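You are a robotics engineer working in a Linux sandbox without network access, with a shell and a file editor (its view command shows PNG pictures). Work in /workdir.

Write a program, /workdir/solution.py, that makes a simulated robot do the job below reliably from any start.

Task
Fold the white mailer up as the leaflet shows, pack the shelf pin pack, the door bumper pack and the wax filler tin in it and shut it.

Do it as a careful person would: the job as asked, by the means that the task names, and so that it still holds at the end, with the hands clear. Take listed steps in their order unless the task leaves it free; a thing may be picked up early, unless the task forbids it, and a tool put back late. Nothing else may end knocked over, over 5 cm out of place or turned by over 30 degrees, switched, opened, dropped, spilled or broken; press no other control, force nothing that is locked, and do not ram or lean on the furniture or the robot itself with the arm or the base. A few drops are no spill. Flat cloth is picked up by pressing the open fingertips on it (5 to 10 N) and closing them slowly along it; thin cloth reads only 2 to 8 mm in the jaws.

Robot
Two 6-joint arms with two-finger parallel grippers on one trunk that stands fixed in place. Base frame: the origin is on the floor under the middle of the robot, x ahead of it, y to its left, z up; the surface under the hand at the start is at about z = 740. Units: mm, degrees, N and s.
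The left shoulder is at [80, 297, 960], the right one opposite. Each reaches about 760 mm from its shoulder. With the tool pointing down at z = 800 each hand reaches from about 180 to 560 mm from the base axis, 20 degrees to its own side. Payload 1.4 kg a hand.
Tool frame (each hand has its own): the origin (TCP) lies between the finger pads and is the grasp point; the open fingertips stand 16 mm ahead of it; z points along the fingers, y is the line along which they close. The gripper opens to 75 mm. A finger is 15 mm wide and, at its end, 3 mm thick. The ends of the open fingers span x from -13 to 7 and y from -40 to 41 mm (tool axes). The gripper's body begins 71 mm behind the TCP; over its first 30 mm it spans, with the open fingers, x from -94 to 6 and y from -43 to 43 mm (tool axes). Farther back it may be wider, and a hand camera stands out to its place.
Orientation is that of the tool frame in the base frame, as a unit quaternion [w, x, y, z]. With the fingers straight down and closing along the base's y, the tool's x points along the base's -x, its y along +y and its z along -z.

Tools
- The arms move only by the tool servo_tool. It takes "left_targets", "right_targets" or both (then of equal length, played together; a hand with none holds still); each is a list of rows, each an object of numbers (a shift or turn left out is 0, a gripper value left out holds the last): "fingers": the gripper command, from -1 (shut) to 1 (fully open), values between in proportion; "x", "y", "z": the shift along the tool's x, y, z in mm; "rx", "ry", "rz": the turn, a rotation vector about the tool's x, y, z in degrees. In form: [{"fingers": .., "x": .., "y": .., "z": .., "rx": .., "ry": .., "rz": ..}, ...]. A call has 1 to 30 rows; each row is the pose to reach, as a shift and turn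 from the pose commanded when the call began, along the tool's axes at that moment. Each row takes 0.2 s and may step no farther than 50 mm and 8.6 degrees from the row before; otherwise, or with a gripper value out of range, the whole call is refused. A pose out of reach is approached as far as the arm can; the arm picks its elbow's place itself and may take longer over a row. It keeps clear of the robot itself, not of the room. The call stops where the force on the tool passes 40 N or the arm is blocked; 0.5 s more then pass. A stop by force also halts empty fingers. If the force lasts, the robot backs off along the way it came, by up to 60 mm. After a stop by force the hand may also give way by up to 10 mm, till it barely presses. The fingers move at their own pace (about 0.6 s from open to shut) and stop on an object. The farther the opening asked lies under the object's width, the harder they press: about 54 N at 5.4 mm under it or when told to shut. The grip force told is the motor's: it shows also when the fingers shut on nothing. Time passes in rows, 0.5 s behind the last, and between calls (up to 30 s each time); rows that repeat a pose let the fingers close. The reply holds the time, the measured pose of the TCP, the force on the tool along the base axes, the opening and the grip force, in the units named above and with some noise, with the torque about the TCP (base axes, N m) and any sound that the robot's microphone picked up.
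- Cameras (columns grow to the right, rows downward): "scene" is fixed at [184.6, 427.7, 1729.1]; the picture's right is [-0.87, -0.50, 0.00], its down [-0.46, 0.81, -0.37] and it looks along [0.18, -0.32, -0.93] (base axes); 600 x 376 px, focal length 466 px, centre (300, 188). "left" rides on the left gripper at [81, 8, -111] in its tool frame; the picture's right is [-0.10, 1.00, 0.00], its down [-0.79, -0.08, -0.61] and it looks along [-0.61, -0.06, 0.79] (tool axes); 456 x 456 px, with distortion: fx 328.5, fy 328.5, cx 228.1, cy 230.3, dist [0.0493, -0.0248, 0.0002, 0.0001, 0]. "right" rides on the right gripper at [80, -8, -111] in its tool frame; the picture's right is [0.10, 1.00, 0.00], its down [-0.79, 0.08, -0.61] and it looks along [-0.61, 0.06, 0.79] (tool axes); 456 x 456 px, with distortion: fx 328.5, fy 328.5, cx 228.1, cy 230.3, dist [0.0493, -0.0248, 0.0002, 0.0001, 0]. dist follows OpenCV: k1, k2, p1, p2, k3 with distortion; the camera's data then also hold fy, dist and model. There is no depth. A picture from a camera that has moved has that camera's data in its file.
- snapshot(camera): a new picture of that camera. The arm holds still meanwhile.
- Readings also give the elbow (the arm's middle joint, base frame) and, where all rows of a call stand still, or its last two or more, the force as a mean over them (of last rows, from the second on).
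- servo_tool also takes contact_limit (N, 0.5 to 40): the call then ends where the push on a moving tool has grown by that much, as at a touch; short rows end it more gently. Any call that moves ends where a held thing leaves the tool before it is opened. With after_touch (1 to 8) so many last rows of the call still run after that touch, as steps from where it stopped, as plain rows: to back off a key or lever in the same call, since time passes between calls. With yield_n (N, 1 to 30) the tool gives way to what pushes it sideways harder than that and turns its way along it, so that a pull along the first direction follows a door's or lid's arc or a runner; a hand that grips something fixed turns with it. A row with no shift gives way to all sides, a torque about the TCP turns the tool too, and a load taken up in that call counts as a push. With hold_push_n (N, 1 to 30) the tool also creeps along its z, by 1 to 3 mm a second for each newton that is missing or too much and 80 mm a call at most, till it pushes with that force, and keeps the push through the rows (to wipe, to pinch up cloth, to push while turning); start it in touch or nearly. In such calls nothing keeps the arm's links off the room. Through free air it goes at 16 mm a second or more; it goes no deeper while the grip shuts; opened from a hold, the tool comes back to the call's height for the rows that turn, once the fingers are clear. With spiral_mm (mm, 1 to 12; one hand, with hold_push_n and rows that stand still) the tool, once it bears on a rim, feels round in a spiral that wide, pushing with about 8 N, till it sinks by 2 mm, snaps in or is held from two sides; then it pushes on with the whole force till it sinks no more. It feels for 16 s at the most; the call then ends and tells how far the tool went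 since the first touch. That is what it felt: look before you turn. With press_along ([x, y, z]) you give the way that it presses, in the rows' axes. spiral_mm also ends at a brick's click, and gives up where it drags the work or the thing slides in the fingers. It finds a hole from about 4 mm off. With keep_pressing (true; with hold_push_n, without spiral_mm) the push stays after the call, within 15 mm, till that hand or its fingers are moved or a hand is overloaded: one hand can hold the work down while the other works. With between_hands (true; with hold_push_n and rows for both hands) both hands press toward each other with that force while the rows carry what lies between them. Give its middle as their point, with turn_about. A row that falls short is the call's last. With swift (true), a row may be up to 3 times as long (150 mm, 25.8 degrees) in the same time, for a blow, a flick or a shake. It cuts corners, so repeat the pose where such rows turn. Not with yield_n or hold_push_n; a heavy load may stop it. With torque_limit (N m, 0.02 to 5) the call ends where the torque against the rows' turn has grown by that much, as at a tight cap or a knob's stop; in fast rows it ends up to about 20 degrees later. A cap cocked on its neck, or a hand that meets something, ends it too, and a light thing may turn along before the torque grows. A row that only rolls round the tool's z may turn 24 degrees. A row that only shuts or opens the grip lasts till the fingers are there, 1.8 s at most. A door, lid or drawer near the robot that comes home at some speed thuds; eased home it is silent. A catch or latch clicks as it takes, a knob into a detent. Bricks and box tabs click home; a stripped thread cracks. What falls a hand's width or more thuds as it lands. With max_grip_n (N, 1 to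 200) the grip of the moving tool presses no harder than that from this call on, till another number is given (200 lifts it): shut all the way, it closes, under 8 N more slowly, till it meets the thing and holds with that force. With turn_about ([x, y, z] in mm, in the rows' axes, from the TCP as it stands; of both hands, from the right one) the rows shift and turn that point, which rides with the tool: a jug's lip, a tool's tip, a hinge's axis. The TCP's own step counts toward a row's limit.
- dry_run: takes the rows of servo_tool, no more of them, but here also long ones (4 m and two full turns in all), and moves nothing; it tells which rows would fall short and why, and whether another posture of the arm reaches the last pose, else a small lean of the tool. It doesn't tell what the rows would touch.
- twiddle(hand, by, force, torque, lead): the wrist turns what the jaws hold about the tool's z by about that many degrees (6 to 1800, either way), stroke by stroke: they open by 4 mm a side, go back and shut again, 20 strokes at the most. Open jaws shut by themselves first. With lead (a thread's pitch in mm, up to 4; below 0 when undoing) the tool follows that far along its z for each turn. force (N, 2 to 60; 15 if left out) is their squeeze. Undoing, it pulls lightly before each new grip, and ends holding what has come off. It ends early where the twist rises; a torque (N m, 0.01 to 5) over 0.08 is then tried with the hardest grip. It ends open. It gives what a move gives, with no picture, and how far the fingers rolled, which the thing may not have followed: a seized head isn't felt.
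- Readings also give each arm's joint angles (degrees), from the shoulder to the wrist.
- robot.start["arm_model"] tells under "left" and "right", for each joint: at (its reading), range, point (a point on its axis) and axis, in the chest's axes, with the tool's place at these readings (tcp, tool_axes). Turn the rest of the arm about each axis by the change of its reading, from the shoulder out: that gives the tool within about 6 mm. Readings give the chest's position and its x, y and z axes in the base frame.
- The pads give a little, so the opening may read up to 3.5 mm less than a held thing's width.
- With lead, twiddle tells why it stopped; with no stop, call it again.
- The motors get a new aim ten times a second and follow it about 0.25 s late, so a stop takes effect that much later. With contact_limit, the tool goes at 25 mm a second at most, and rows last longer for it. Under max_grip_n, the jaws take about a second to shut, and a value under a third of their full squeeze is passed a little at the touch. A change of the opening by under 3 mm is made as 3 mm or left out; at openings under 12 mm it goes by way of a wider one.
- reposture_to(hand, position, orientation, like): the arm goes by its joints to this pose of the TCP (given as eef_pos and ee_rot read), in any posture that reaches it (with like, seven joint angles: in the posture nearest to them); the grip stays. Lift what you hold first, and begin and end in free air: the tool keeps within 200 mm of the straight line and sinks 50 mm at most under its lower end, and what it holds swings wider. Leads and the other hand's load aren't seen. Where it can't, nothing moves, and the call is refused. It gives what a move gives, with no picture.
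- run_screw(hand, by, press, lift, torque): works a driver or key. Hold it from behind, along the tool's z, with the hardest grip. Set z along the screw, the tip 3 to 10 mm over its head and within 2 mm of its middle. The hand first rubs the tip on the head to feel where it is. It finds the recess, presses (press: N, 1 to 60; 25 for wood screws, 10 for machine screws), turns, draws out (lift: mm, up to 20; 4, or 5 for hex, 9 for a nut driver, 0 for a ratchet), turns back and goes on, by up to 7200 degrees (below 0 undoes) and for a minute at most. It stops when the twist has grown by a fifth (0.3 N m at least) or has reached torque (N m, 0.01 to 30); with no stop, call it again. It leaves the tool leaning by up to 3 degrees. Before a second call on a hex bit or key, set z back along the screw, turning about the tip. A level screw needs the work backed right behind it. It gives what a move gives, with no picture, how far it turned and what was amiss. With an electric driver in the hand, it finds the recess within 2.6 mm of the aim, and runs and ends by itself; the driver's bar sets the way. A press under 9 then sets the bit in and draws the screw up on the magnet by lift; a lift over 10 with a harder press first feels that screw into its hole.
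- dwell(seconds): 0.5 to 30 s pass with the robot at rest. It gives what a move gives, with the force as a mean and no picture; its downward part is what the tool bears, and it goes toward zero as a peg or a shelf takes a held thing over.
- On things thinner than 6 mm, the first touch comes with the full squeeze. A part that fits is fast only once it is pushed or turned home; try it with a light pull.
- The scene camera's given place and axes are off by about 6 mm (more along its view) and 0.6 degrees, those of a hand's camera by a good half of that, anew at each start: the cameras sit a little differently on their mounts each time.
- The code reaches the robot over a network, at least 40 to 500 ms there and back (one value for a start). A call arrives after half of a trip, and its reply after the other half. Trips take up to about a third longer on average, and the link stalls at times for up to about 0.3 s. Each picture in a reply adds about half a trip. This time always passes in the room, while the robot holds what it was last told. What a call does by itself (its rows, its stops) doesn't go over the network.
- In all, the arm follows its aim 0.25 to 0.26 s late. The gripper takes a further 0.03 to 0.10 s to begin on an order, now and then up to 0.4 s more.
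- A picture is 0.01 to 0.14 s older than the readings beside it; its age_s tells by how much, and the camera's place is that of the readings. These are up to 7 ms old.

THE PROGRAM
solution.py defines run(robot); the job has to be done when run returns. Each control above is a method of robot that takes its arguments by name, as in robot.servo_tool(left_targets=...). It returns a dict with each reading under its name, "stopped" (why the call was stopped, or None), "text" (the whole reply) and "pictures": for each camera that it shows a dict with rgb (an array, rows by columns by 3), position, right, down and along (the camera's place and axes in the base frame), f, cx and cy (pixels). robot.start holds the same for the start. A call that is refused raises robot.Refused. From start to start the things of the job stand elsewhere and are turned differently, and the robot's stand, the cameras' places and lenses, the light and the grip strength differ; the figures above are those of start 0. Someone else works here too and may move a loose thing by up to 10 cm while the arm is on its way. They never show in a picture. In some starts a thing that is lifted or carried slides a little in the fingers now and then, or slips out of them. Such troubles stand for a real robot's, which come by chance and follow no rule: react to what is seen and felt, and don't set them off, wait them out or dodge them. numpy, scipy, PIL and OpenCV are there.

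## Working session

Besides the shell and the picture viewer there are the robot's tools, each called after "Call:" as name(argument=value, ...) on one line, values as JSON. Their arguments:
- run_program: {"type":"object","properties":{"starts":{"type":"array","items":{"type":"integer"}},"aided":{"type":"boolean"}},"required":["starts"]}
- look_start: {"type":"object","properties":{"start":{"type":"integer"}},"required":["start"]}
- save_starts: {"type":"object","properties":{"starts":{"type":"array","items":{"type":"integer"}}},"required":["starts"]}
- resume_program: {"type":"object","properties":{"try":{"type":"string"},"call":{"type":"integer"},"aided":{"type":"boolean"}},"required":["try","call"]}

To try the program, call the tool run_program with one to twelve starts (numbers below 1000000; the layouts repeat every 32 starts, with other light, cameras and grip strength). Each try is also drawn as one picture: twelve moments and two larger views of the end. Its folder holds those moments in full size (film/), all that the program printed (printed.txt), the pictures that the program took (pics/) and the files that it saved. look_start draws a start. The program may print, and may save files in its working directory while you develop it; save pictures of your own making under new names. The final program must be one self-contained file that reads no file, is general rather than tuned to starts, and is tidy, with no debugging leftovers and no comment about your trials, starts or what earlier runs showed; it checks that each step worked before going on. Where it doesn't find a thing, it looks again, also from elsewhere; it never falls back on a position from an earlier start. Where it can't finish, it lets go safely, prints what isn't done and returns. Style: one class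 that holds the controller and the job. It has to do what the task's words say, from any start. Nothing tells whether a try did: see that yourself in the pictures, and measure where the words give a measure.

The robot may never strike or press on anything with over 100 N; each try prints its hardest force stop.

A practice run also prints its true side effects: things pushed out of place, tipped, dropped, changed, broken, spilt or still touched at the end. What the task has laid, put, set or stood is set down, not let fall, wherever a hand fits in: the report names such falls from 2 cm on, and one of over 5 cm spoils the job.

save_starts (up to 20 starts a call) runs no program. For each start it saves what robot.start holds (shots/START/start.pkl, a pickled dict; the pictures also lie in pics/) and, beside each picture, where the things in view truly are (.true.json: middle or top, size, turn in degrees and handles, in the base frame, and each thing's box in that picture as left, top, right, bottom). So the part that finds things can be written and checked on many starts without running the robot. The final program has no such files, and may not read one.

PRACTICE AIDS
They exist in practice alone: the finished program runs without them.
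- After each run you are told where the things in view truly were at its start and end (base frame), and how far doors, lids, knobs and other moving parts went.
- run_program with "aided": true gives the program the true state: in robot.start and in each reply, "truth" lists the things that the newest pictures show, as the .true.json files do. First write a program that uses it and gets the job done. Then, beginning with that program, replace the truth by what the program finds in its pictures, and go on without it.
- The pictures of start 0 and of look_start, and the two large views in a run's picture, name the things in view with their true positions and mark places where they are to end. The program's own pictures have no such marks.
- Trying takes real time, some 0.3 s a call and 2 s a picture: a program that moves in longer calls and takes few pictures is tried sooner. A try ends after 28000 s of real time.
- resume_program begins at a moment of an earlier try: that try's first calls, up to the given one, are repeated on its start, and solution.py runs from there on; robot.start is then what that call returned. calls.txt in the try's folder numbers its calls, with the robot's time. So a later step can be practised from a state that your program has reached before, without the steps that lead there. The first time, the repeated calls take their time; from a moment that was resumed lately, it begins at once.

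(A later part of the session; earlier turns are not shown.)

View /workdir/v/a.png

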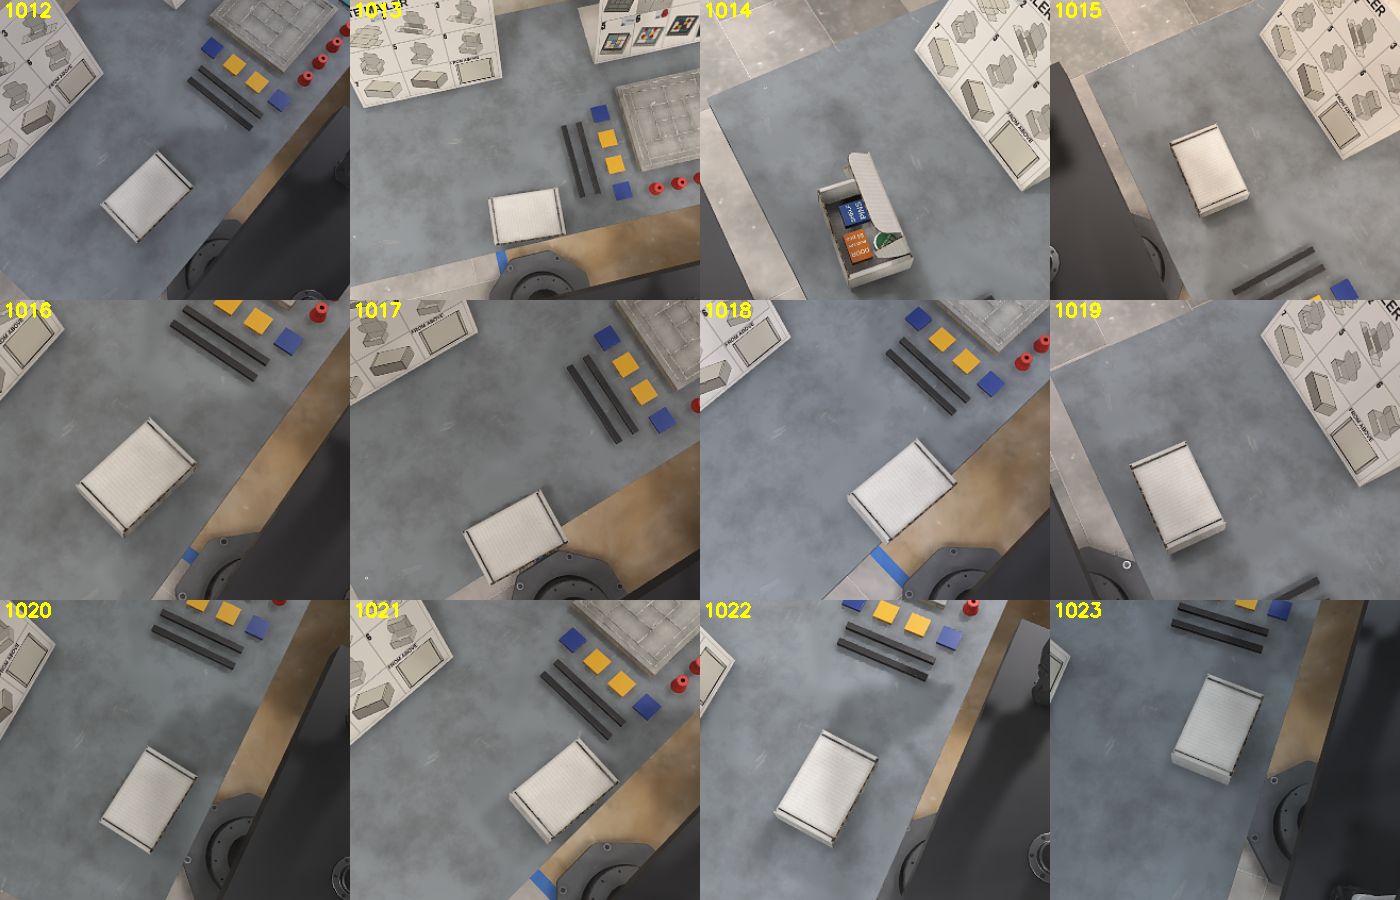

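View /workdir/runs/069_start1014/film.png

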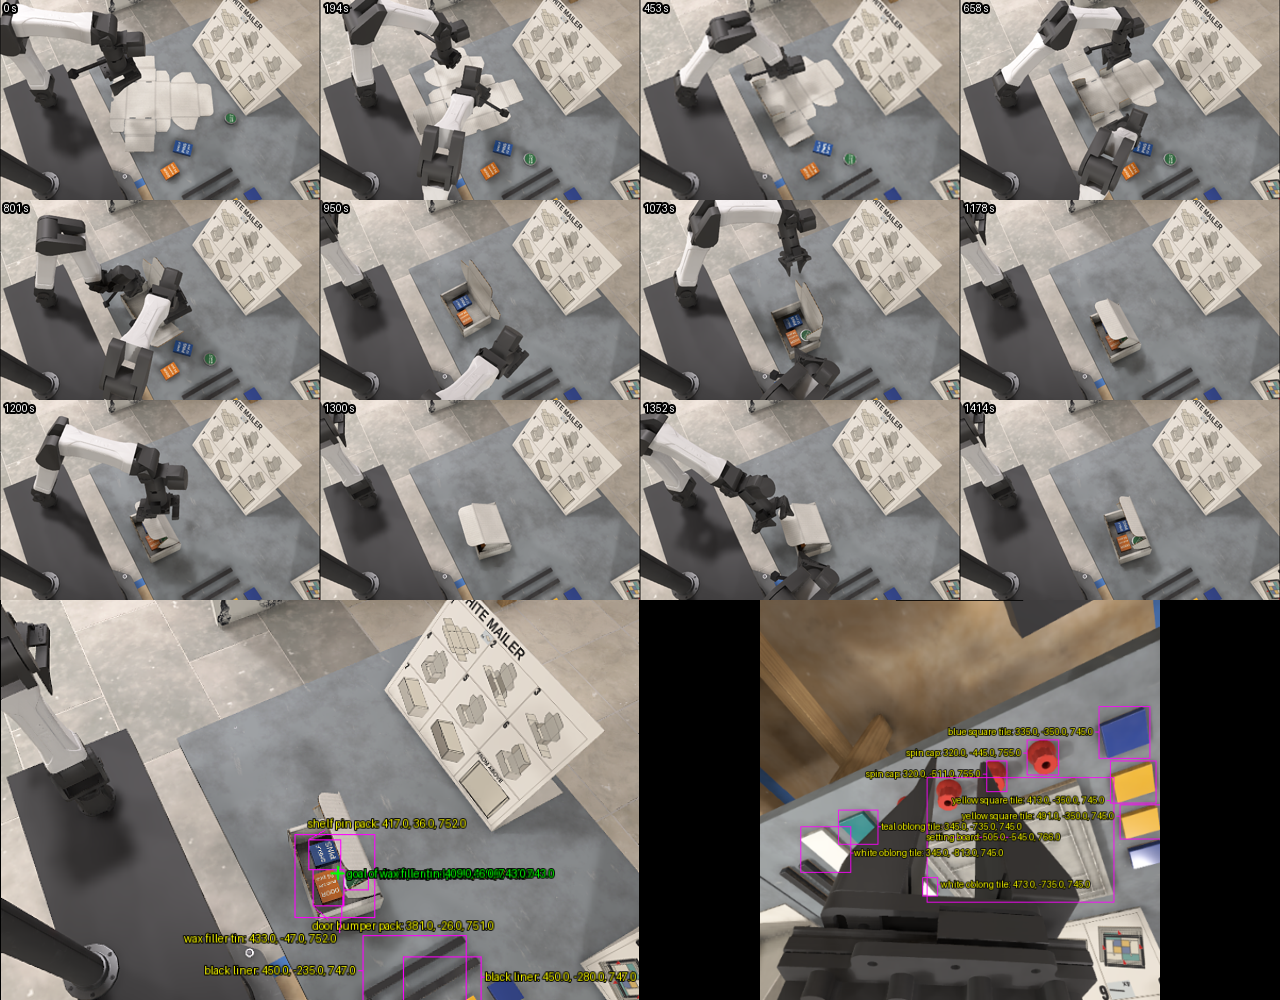

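```bash
cd /workdir && sed -n '600,724p' runs/069_start1014/calls.txt | awk '{printf "%s %s %s | ", $1,$2,substr($4,1,4); if (NR%8==0) print ""}'; echo; ls runs/069_start1014/pics/*.png | tail -34 | xargs -n1 basename | tr '\n' ' '; echo; ls ex; cat mk.py | head -40
```

```text
600 1169.4 serv | 601 1171.0 serv | 602 1172.6 serv | 603 1176.2 serv | 604 1177.8 serv | 605 1178.1 snap | 606 1188.4 serv | 607 1188.6 snap | 
608 1189.0 snap | 609 1191.0 snap | 610 1191.5 snap | 611 1194.5 serv | 612 1194.8 snap | 613 1195.2 snap | 614 1199.5 serv | 615 1199.8 snap | 
616 1200.2 snap | 617 1205.0 serv | 618 1205.2 snap | 619 1205.7 snap | 620 1207.6 serv | 621 1208.7 serv | 622 1209.9 serv | 623 1211.1 serv | 
624 1212.1 serv | 625 1213.0 serv | 626 1214.0 serv | 627 1217.0 serv | 628 1219.8 serv | 629 1224.8 serv | 630 1225.0 snap | 631 1225.4 snap | 
632 1227.7 serv | 633 1228.7 serv | 634 1229.8 serv | 635 1230.9 serv | 636 1232.6 serv | 637 1233.6 serv | 638 1239.8 serv | 639 1240.8 serv | 
640 1241.8 serv | 641 1243.8 serv | 642 1244.7 serv | 643 1247.3 serv | 644 1252.3 serv | 645 1253.5 serv | 646 1254.8 serv | 647 1256.1 serv | 
648 1257.9 serv | 649 1260.9 serv | 650 1263.1 serv | 651 1264.6 serv | 652 1265.8 serv | 653 1268.8 serv | 654 1271.2 serv | 655 1273.0 serv | 
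656 1275.1 serv | 657 1277.7 serv | 658 1281.1 serv | 659 1282.6 serv | 660 1282.9 snap | 661 1283.2 snap | 662 1285.7 serv | 663 1286.9 serv | 
664 1288.2 serv | 665 1289.4 serv | 666 1290.4 serv | 667 1291.4 serv | 668 1293.0 serv | 669 1297.3 serv | 670 1299.9 serv | 671 1300.3 snap | 
672 1315.2 serv | 673 1315.5 snap | 674 1315.9 snap | 675 1317.6 snap | 676 1318.0 snap | 677 1319.8 serv | 678 1320.9 serv | 679 1322.1 serv | 
680 1323.3 serv | 681 1324.3 serv | 682 1325.3 serv | 683 1326.3 serv | 684 1330.0 serv | 685 1332.8 serv | 686 1337.6 serv | 687 1337.9 snap | 
688 1338.2 snap | 689 1339.5 serv | 690 1340.5 serv | 691 1341.5 serv | 692 1342.7 serv | 693 1344.4 serv | 694 1345.4 serv | 695 1352.0 serv | 
696 1352.3 snap | 697 1352.7 snap | 698 1359.4 serv | 699 1368.2 dwel | 700 1372.0 serv | 701 1372.2 snap | 702 1372.6 snap | 703 1378.7 serv | 
704 1379.0 snap | 705 1379.4 snap | 706 1383.6 serv | 707 1383.9 snap | 708 1384.3 snap | 709 1388.2 serv | 710 1389.6 serv | 711 1390.8 serv | 
712 1392.0 serv | 713 1392.9 serv | 714 1393.9 serv | 715 1394.9 serv | 716 1398.5 serv | 717 1401.3 serv | 718 1402.7 serv | 719 1403.9 serv | 
720 1405.0 serv | 721 1406.6 serv | 722 1408.2 serv | 723 1411.8 serv | 724 1413.4 serv | 
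603_left.png 611_scene.png 612_left.png 613_right.png 640_scene.png 642_scene.png 643_left.png 644_scene.png 645_left.png 647_scene.png 648_left.png 650_scene.png 651_left.png 653_scene.png 654_left.png 665_scene.png 666_right.png 695_scene.png 696_left.png 706_scene.png 708_scene.png 709_left.png 710_scene.png 711_left.png 722_scene.png 723_right.png 731_scene.png 732_left.png 736_scene.png 737_left.png 739_scene.png 740_left.png 742_scene.png 743_left.png 
cal.py
chaos.py
e1.py
e10.py
e11.py
e12.py
e13.py
e14.py
e15.py
e16.py
e17.py
e18.py
e2.py
e3.py
e4.py
e5.py
e6.py
e7.py
e8.py
e9.py
inj.py
inj2.py
p1.py
pos.py
simlid.py
stale.py
x1.py
x2.py
# mk.py [first [until [try [statename]]]] [-v]: build dev solution.py ; -v = no fixing by truth
import sys,glob,pickle,os
a=[x for x in sys.argv[1:] if x[:1]!='-']+['']*4
src=''.join(open(f).read() for f in sorted(glob.glob('src/[a-f]_*.py')))
if '-f' in sys.argv:
    import re
    src=re.sub(r'^ *self\.(note\(|report\(|troubled\().*\n','',src,flags=re.M).replace('''Refused) as trouble:
                if tries''','''Refused):
                if tries''')
    open('solution.py','w').write(src); sys.exit()
st=None
if a[2]:
    d=glob.glob(f'runs/{a[2]}*')[0]; st=pickle.load(open(d+'/states.pkl','rb'))[a[3] or a[0]]; print('resume',os.path.basename(d),'call',pickle.loads(st)['n'])
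open('solution.py','w').write(src+f'\nSTATE={st!r}\nFIRST={a[0]!r}\nUNTIL={a[1]!r}\nFIX=False\n'+open('src/dev.py').read()+''.join(open(f'ex/{x[2:]}.py').read() for x in sys.argv if x[:2]=='-x'))
```

```bash
cd /workdir && sed -n '572,600p' runs/069_start1014/calls.txt | awk '{printf "%s %s %s | ", $1,$2,substr($4,1,4); if (NR%10==0) print ""}'; python3 - <<'E'
import cv2,numpy as np
ims=[]
for n in '612_left 613_right 643_left 645_left 654_left 666_right 696_left 709_left 732_left 737_left 740_left 743_left'.split():
    im=cv2.imread(f'/workdir/runs/069_start1014/pics/{n}.png'); cv2.putText(im,n,(3,16),0,.6,(0,255,255),2); ims.append(im)
cv2.imwrite('/workdir/v/a.png',cv2.resize(np.vstack([np.hstack(ims[i:i+4]) for i in range(0,12,4)]),None,fx=.8,fy=.8,interpolation=cv2.INTER_AREA))
E
cat ex/pos.py; cat ex/stale.py | head -20; tail -30 runs/059*/solution.py | cut -c1-200
```

```text
572 1122.5 dwel | 573 1124.6 serv | 574 1126.0 serv | 575 1127.0 serv | 576 1127.2 snap | 577 1127.6 snap | 578 1128.0 snap | 579 1131.1 serv | 580 1134.1 serv | 581 1135.2 serv | 
582 1136.2 serv | 583 1138.3 serv | 584 1139.3 serv | 585 1140.3 serv | 586 1143.1 serv | 587 1147.5 serv | 588 1149.9 serv | 589 1151.1 serv | 590 1152.5 serv | 591 1153.9 serv | 
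592 1155.0 serv | 593 1156.0 serv | 594 1156.9 serv | 595 1158.5 serv | 596 1162.8 serv | 597 1165.4 serv | 598 1166.8 serv | 599 1168.2 serv | 600 1169.4 serv | 
POS={0: (386.0, 249.0), 1: (377.0, 117.0), 2: (385.0, 131.0), 3: (333.0, 212.0), 4: (451.0, 244.0), 5: (416.0, 228.0), 6: (397.0, 219.0), 7: (521.0, 139.0), 8: (546.0, 96.0), 9: (476.0, 113.0), 10: (398.0, 58.0), 11: (381.0, 138.0), 12: (421.0, 178.0), 13: (445.0, 102.0), 14: (416.0, 202.0), 15: (466.0, 229.0), 16: (425.0, 143.0), 17: (451.0, 139.0), 18: (444.0, 116.0), 19: (418.0, 91.0), 20: (349.0, 124.0), 21: (446.0, 241.0), 22: (391.0, 195.0), 23: (324.0, 100.0), 24: (401.0, 188.0), 25: (471.0, 123.0), 26: (433.0, 180.0), 27: (443.0, 181.0), 28: (383.0, 93.0), 29: (462.0, 302.0), 30: (321.0, 85.0), 31: (365.0, 203.0)}
def step_clear(s):
    for x,y,way,lean in ((633,-26,184,36),(560,-26,190,30),(480,-26,200,24)):
      for wait in (0,2):
        s.move(R,s.gate(),gap=75,by_joints=True,step=42,swing=8); s.dwell(1)
        T=shift(z=55)@s.clasp(x,y,way,lean); t0=s.reply['time_s']
        s.travel({R:T},{R:75},height=55,wait=wait); q0=np.array(s.reply['right_joint angles']); t1=s.reply['time_s']
        ps=[s.robot.snapshot(camera='right')['pictures']['right'] for k in range(7)]
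        s.dwell(0.5)
        g=[cv2.cvtColor(np.asarray(p['rgb']),cv2.COLOR_RGB2GRAY)[:170] for p in ps]
        fl=[np.percentile(norm(cv2.calcOpticalFlowFarneback(a,g[-1],None,.5,4,41,5,7,1.5,0))[cv2.Laplacian(cv2.GaussianBlur(a,(0,0),2),cv2.CV_32F)**2>1],70) for a in g[:-1]]
        print(x,wait,'%.1fs'%(t1-t0),'flow',np.array(fl),'given',np.array([norm(np.subtract(p['position'],ps[-1]['position'])) for p in ps[:-1]]),'dq',np.array(s.reply['right_joint angles'])-q0,'%.1fs'%(s.reply['time_s']-t1))
Dev.step_clear=step_clear
def run(robot):
    out=open('log.txt','w')
    for cam in ('scene','left','right'):
        r=robot.snapshot(camera=cam)
        out.write(cam+' '+' '.join(f"{t['name'][13:]}={t['now']:.0f}" for t in r.get('truth',[]) if 'now' in t)+'\n')
    for t in r.get('truth',[]):
        if 'now' not in t: out.write(str({k:t[k] for k in t if k in('name','centre','yaw','tilt')})+'\n')
    out.write(str({k:r[k] for k in r if k.startswith('left')})+'\n')
```

View /workdir/v/a.png

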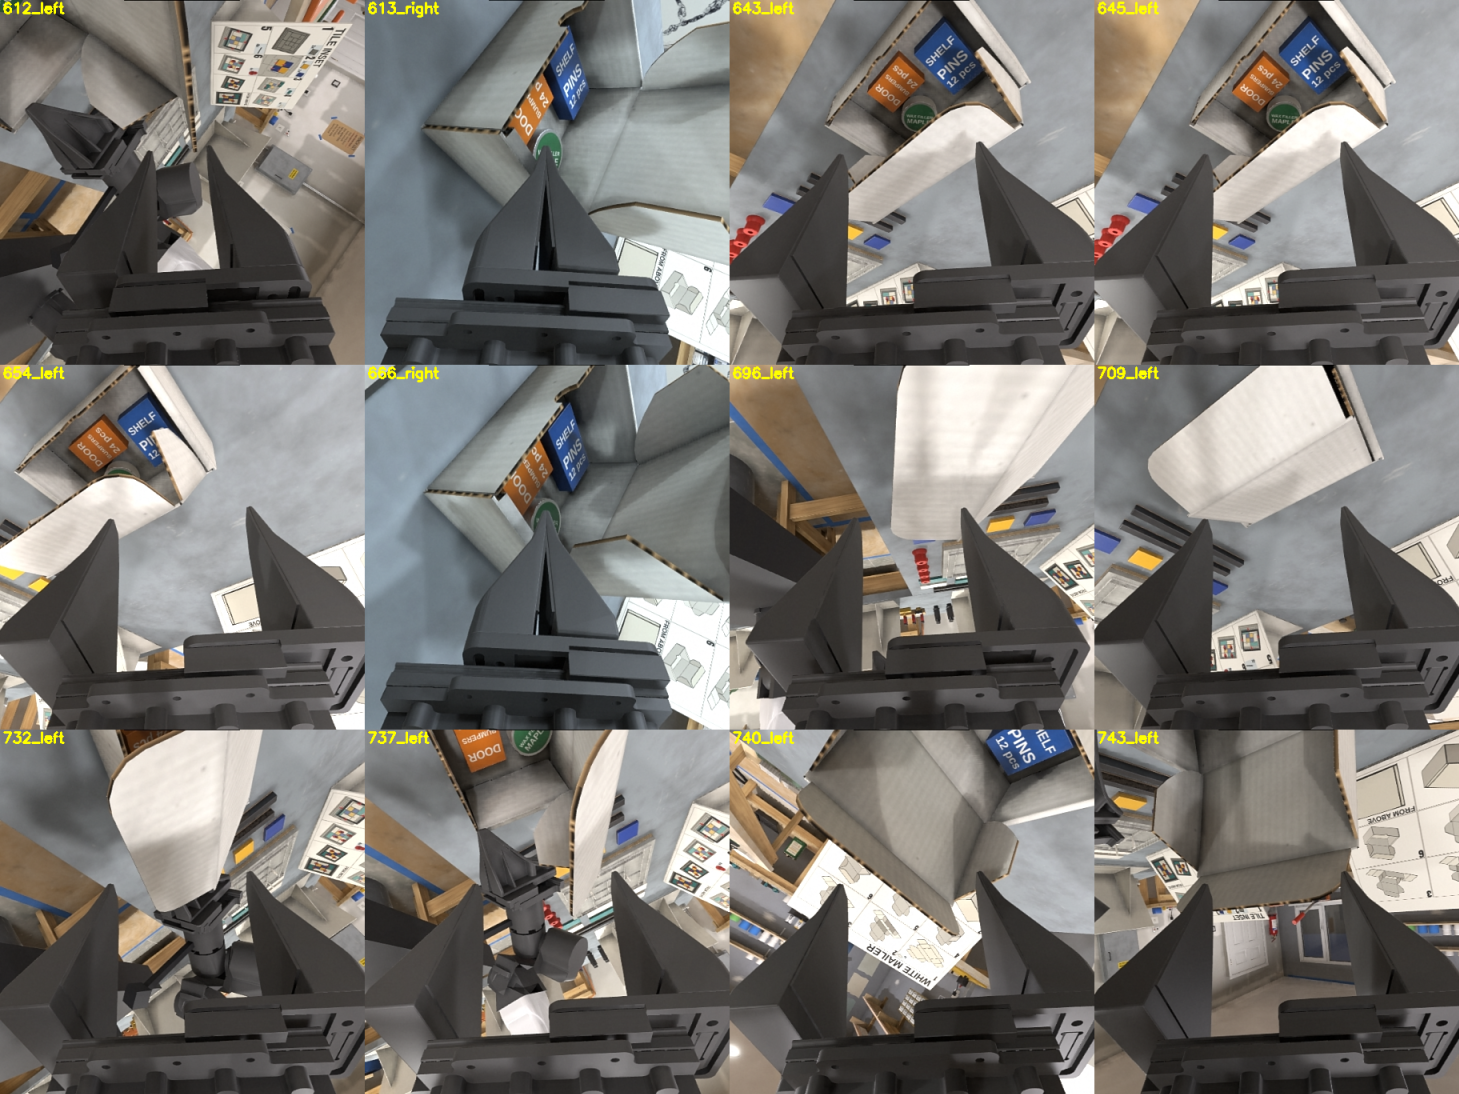

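```bash
cd /workdir; ls; wc -l src/*.py
```

```text
__pycache__
b.sh
chk.py
ctl.py
dry.pkl
e1.py
ed.py
edge.pkl
endpic.py
ex
final_057.py
final_069.py
geo.py
hit.pkl
k.pkl
kin.py
last.sh
lay.py
lib.py
log.py
log.txt
lookstat.py
mk.py
mk.sh
montage.py
moved.py
off.py
pics
reg.py
res.sh
rp.py
rs.py
runs
shots
shw.py
sim.py
simall.sh
solution.py
spots.sh
src
src_049
src_050
src_051
src_052
src_053
src_054
src_055
src_056
src_057
src_058
src_063
src_067
src_069
st.py
start0
sumlog.py
t1.py
t10.py
t11.py
t12.py
t13.py
t14.py
t15.py
t16.py
t17.py
t18.py
t19.py
t2.py
t20.py
t21.py
t22.py
t3.py
t4.py
t5.py
t50.py
t51.py
t52.py
t53.py
t54.py
t55.py
t56.py
t57.py
t58.py
t59.py
t6.py
t60.py
t61.py
t62.py
t63.py
t64.py
t65.py
t66.py
t7.py
t70.py
t71.py
t72.py
t73.py
t74.py
t75.py
t76.py
t77.py
t78.py
t79.py
t8.py
t9.py
tail.py
v
vis0.py
   215 src/a_math.py
   139 src/a_sight.py
   282 src/b_motion.py
   379 src/c_vision.py
   486 src/d_steps.py
    95 src/dev.py
   204 src/e_pack.py
   269 src/f_lid.py
  2069 total
```

```bash
cd /workdir; cat src/f_lid.py
```

```text
    # ---------------------------------------------------------------- shutting

    def pin(self, hand, x=80, y=-34):
        """Holds the box down with shut fingers laid on the front end of a side wall."""
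        def at(rise=0.0):
            side = 90 + 105 * SIGN[hand]
            return self.box @ shift(-x * SIGN[hand], y, 69 + rise) @ tool(side + 110 * SIGN[hand], 57, side)

        if norm(self.force[hand]):
            return
        self.approach(hand, lambda: at(14), 0, max_grip_n=20)
        self.move(hand, at(10))
        self.settle(hand)
        self.move(hand, at(), step=5)
        self.press(hand, 9)
        self.note('pinned', hand)

    def fold_wing(self, hand):
        name = hand + ' wing'

        def at(a, back=0.0):
            H = self.hinge(name)
            up = np.sign(H[2, 1])
            return H @ ry(-a) @ shift(36, up * 82) @ rx(-90 * up) @ tool(0, 38) @ shift(z=-back)

        self.approach(hand, lambda: at(self.angle[name], 45), 40, 185, name)
        self.twist(hand, name, at)
        if self.angle['tuck'] > 20:                     # the hand has bent it back
            self.bent('tuck', 16)
        self.look(hand)

    def step_wings(self):
        for hand, other in ((R, L), (L, R)):
            if self.angle[hand + ' wing'] >= 82:
                continue
            self.park(other)
            self.take_wall(hand)
            x, y, yaw = {L: (378, 30, -95), R: (372, -12, -81)}[hand]
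            self.carry([hand], [(max(x, self.near + 42), y, yaw)])
            self.let_go(hand, 30, 40)
            self.move(hand, shift(0, 60 * SIGN[hand], 20) @ self.aim(hand))
            self.look(hand, doubt=8)
            self.pin(other)
            for _ in range(3):
                if self.angle[hand + ' wing'] < 82:
                    self.fold_wing(hand)
            if self.angle[hand + ' wing'] < 82:
                raise Trouble(f'the {hand} wing does not stay in')
            self.fix(hand + ' wing', self.angle[hand + ' wing'])
            if hand == R:
                self.park(R, L)

    def step_tuck(self):
        def at(lid, a, back=0.0, along=0):
            H = self.hinge('tuck', {**self.angle, 'lid': lid})
            return self.across(H, (38 + back) * cos(a), (38 + back) * sin(a), a - 90, along, 40)

        self.step_wings()
        if self.angle['tuck'] > 35:
            return
        self.pin(R)
        self.approach(L, lambda: at(self.angle['lid'], self.angle['tuck'], 14, -100), 50, height=215)
        lid, start = self.angle['lid'], self.angle['tuck']
        self.move(L, at(lid, start), step=14)
        self.take(L, 35)
        self.move(L, [at(*stage) for stage in np.linspace((lid, start), (-14, 90), 16)[1:]], wait=1)
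        self.note('over', L)
        self.dwell(7)
        self.move(L, [at(*stage) for stage in np.linspace((-14, 90), (3, 47), 7)[1:]])
        self.fingers(L, 30)
        self.move(L, at(3, 47, 28))
        self.bent('lid', 0, 4)
        self.bent('tuck', 46, 8)
        self.look(L, R)
        self.move(L, shift(-20, 0, 25) @ self.aim(L))
        if self.angle['tuck'] <= 35:
            raise Trouble('the tuck takes no crease')

    def jaws(self, lid, bend, depth, slack=0.0, reach=34):
        """Tool pose and opening with one fingertip on the tuck and the other behind the lid,
        `depth` under their crease."""
        near, far = apply(ry(-bend), (reach, 0, -1.5))[::2], np.array([-depth, -1.5 - slack])
        H = self.hinge('tuck', {**self.angle, 'lid': lid})
        return self.across(H, *near, heading(far - near), 0, 32, norm(far - near) / 2), norm(far - near)

    def thumb(self, lid, tilt=0, gap=58):
        """Tool pose with one fingertip on the lid and the other free before it."""
        H = self.hinge('tuck', {**self.angle, 'lid': lid})
        return self.across(H, -36, -1.5, tilt - lid - 90, 0, 32, -gap / 2)

    def open_lid(self):
        """Bends a half shut lid back up, with one finger before the edge of the tuck."""
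        def at(lid, before=0):
            H = self.hinge('tuck', {**self.angle, 'lid': lid})
            edge, tilt = apply(ry(-self.angle['tuck']), (57, 0, 0))[::2], np.interp(lid, (0, 50), (8, 30))
            return self.across(H, *edge, tilt - lid - 90, 0, 32, 37.5 - before) @ shift(z=26)

        self.pin(R, 83, -54)                            # clear of the wing
        self.approach(L, lambda: at(self.angle['lid'], 14) @ shift(z=-50), 75, 215)
        start = self.angle['lid']
        self.bent('lid', 14)
        self.move(L, [at(start, 14)] + [at(lid) for lid in np.linspace(start, -16, 8)], step=12, swing=4)
        self.note('opened', L)
        self.dwell(8)
        self.move(L, [at(lid) for lid in np.linspace(-6, 28, 4)] + [at(28, 8) @ shift(z=-55)], step=14)
        self.doubt['tuck'] = 16
        self.measure(L, 'lid', 'tuck')

    def lower_lid(self):
        """Clamps the tuck under the lid between the fingers and leads it down behind the front wall."""
        def follow(down, *stages):
            poses, gaps = zip(*(self.jaws(max(angle, min(angle + lid - 3, 38)), *rest) for angle, *rest in stages))
            self.bent('lid', max(lid, 0.6 * stages[-1][0] - 8))       # where they spring to if let go
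            self.bent('tuck', max(bend, 0.6 * stages[-1][1] - 16))
            self.move(L, list(poses), gap=list(gaps), force=(0, 0, -down), step=5, swing=3, wait=1)
            self.note(f'{stages[-1]}', L)
            if norm((self.actual(L) - self.aim(L))[:3, 3]) > 28:
                raise Trouble('the lid does not follow the hand')

        self.pin(R)
        lid, bend = self.angle['lid'], self.angle['tuck']
        first = (bend, -34 * cos(bend), 14)
        T, gap = self.jaws(lid, *first)
        self.travel({L: shift(-50, 0, 48) @ T}, {L: gap}, 215, max_grip_n=40)
        self.settle(L)
        self.move(L, [shift(-16, 0, 43) @ T, shift(z=14) @ T], step=14)
        self.settle(L)
        closing = [(12, 72, -10, 15), (12, 90, 0, 15), (13, 105, 11, 12), (15, 120, 23, 6), (18, 135, 35), (18, 140, 36)]
        follow(0, (2, *first), (10, bend + 8, -34 * cos(bend + 8), 14))
        follow(2, *(stage for stage in closing if stage[1] > min(bend + 8, 130)))
        follow(2, (26, 136, 36), (36, 132, 36))
        self.travel({R: shift(0, -60, 30) @ self.aim(R)}, height=85)
        follow(3, (50, 130, 36), (62, 128, 36))
        follow(3, (68, 124, 36), (74, 112, 36))
        T = self.aim(L)
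        self.close_in({L: T}, (6, 6, 12))
        self.note('closed in', L)
        lead = self.aim(L) @ inv(T)
        self.bent('lid', 50)
        self.bent('tuck', 76)
        self.move(L, [lead @ self.thumb(75, 25, 48), lead @ self.thumb(76, 10)], gap=[48, 58], step=4, swing=3, wait=1)
        self.note('released', L)
        self.move(L, [lead @ self.thumb(82), lead @ self.thumb(90)], step=4, swing=3, wait=1)

    def step_lid(self):
        """Shuts the lid, presses it home and sees whether it stays."""
        if self.angle['lid'] < (62 if self.doubt['lid'] <= 4 else 45):
            if self.angle['lid'] > 27:
                self.open_lid()
            self.step_tuck()
            self.lower_lid()
        else:
            self.approach(L, lambda: shift(z=25) @ self.thumb(self.angle['lid']), 58, 170)
            self.move(L, [self.thumb(a) for a in np.linspace(self.angle['lid'], 90, 5)], step=4, swing=3, wait=1)
        self.note('down', L)
        self.press(L, 7, 5)
        self.press(L, 15, 6)
        self.note('pressed', L)
        height = apply(self.actual(L), TIP)[2] - TABLE
        self.move(L, shift(z=70) @ self.aim(L), force=(0, 0, 0), step=8)
        self.park(R)
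        self.fix('lid', 91)
        self.fix('tuck', 88)
        with suppress(Trouble):
            if 55 < height < 72 and self.look(L, doubt=8) > 0.52:
                return self.park(L)
        self.bent('lid', 52)
        self.bent('tuck', 58)
        raise Trouble('the lid does not stay shut')

    # ---------------------------------------------------------------- the job

    def free(self, hand):
        """Lets go of the mailer and lifts the hand out over it."""
        tip = apply(inv(self.box) @ self.aim(hand), TIP)
        with suppress(Trouble):
            self.let_go(hand, 75 if self.opening(hand) > 16 else self.opening(hand) + 22)
        for height in (120, 180, 235) if norm(tip[:2]) < 130 else (120,):
            with suppress(Trouble):
                self.move(hand, self.raised(self.aim(hand), height), step=15)

    def withdraw(self):
        """Sets down or lets go of what the hands hold and takes them aside."""
        self.told = dict.fromkeys(SIGN)
        for hand in SIGN:
            with suppress(Trouble):
                self.relax(hand)
        if self.load and self.gap[R] == 0 and self.holds(self.load[0]):
            with suppress(Trouble):
                self.move(R, [self.raised(self.aim(R), 100), self.gate()], by_joints=True, step=24)
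                self.put(*self.load, 55)
        self.load = None
        for hand in sorted(SIGN, key=self.opening, reverse=True):       # the one that holds the mailer down goes last
            if not self.parked(hand):
                self.free(hand)
                self.park(hand, height=0)

    def recover(self):
        """Finds out anew how the mailer and the things lie."""
        self.withdraw()
        if self.left:
            loose = [name for name in PANELS if name in self.doubt or ('wing' in name and self.angle[name])]
            shots, fits = [self.shoot('scene')], [(0, self.box, self.angle)]
            for lid in (0, 25, 50, 91) if self.angle['lid'] > 10 else [self.angle['lid']]:
                self.box, self.angle, self.doubt = fits[0][1], {**fits[0][2], 'lid': lid}, dict.fromkeys(loose, 20)
                with suppress(Trouble):
                    fits.append((self.study(shots, 16), self.box, self.angle))
            _, self.box, self.angle = max(fits, key=lambda fit: fit[0])
            self.doubt = dict.fromkeys(loose, 20)       # one view alone may fit two angles
            hand = L if self.box[1, 3] > 0 else R
            self.face(hand, apply(self.box, (0, 0, 30)), 190)
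            self.look(hand, doubt=12)
            with suppress(Trouble):
                self.measure(hand, *loose)
            self.withdraw()

    def attempt(self, step, mend):
        """Carries out a step; if it meets with trouble, mends matters and does it again."""
        for tries in range(1, 4):
            try:
                if tries > 1:
                    mend()
                return step()
            except (Trouble, self.robot.Refused) as trouble:
                self.troubled(trouble)
                if tries == 3:
                    raise

    def persist(self, hand, step, *flaps):
        """Attempts a step with one hand while the other goes on holding the mailer down."""
        def anew():
            self.press(L if hand == R else R, 10)
            self.free(hand)
            self.doubt.update(dict.fromkeys(flaps, 20))
            with suppress(Trouble):
                self.measure(hand, *flaps)

        self.attempt(step, anew)

    def run(self):
        """Takes the steps in their order. If one fails for good, lets go and tells what is not done."""
        steps = [(self.step_calibrate, 'find the blank and the things'),
                 (self.step_clear, 'make room'),
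                 (self.step_turn, 'turn the blank'),
                 (self.step_front, 'raise the front wall'),
                 (self.step_carry, 'bring the blank before both hands'),
                 (self.step_front_ears, 'fold the front ears in'),
                 (self.step_crease_sides, 'crease the sides'),
                 (self.step_back_ears, 'fold the back ears in'),
                 (self.step_left_side, 'raise the back wall and lock the left side'),
                 (self.step_right_side, 'lock the right side'),
                 (self.step_pack, 'pack the things'),
                 (self.step_wings, "fold the lid's wings in"),
                 (self.step_tuck, 'crease the tuck'),
                 (self.step_lid, 'shut the lid')]
        for k, (step, _) in enumerate(steps):
            try:
                self.attempt(step, self.recover)
            except (Trouble, self.robot.Refused) as trouble:
                with suppress(Trouble, self.robot.Refused):
                    self.withdraw()
                print(f'Gave up: {trouble}. Not done: {", ".join(words for _, words in steps[k:])}.')
                return
        print('The mailer is folded, packed and shut.')


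def run(robot):
    Job(robot).run()
```

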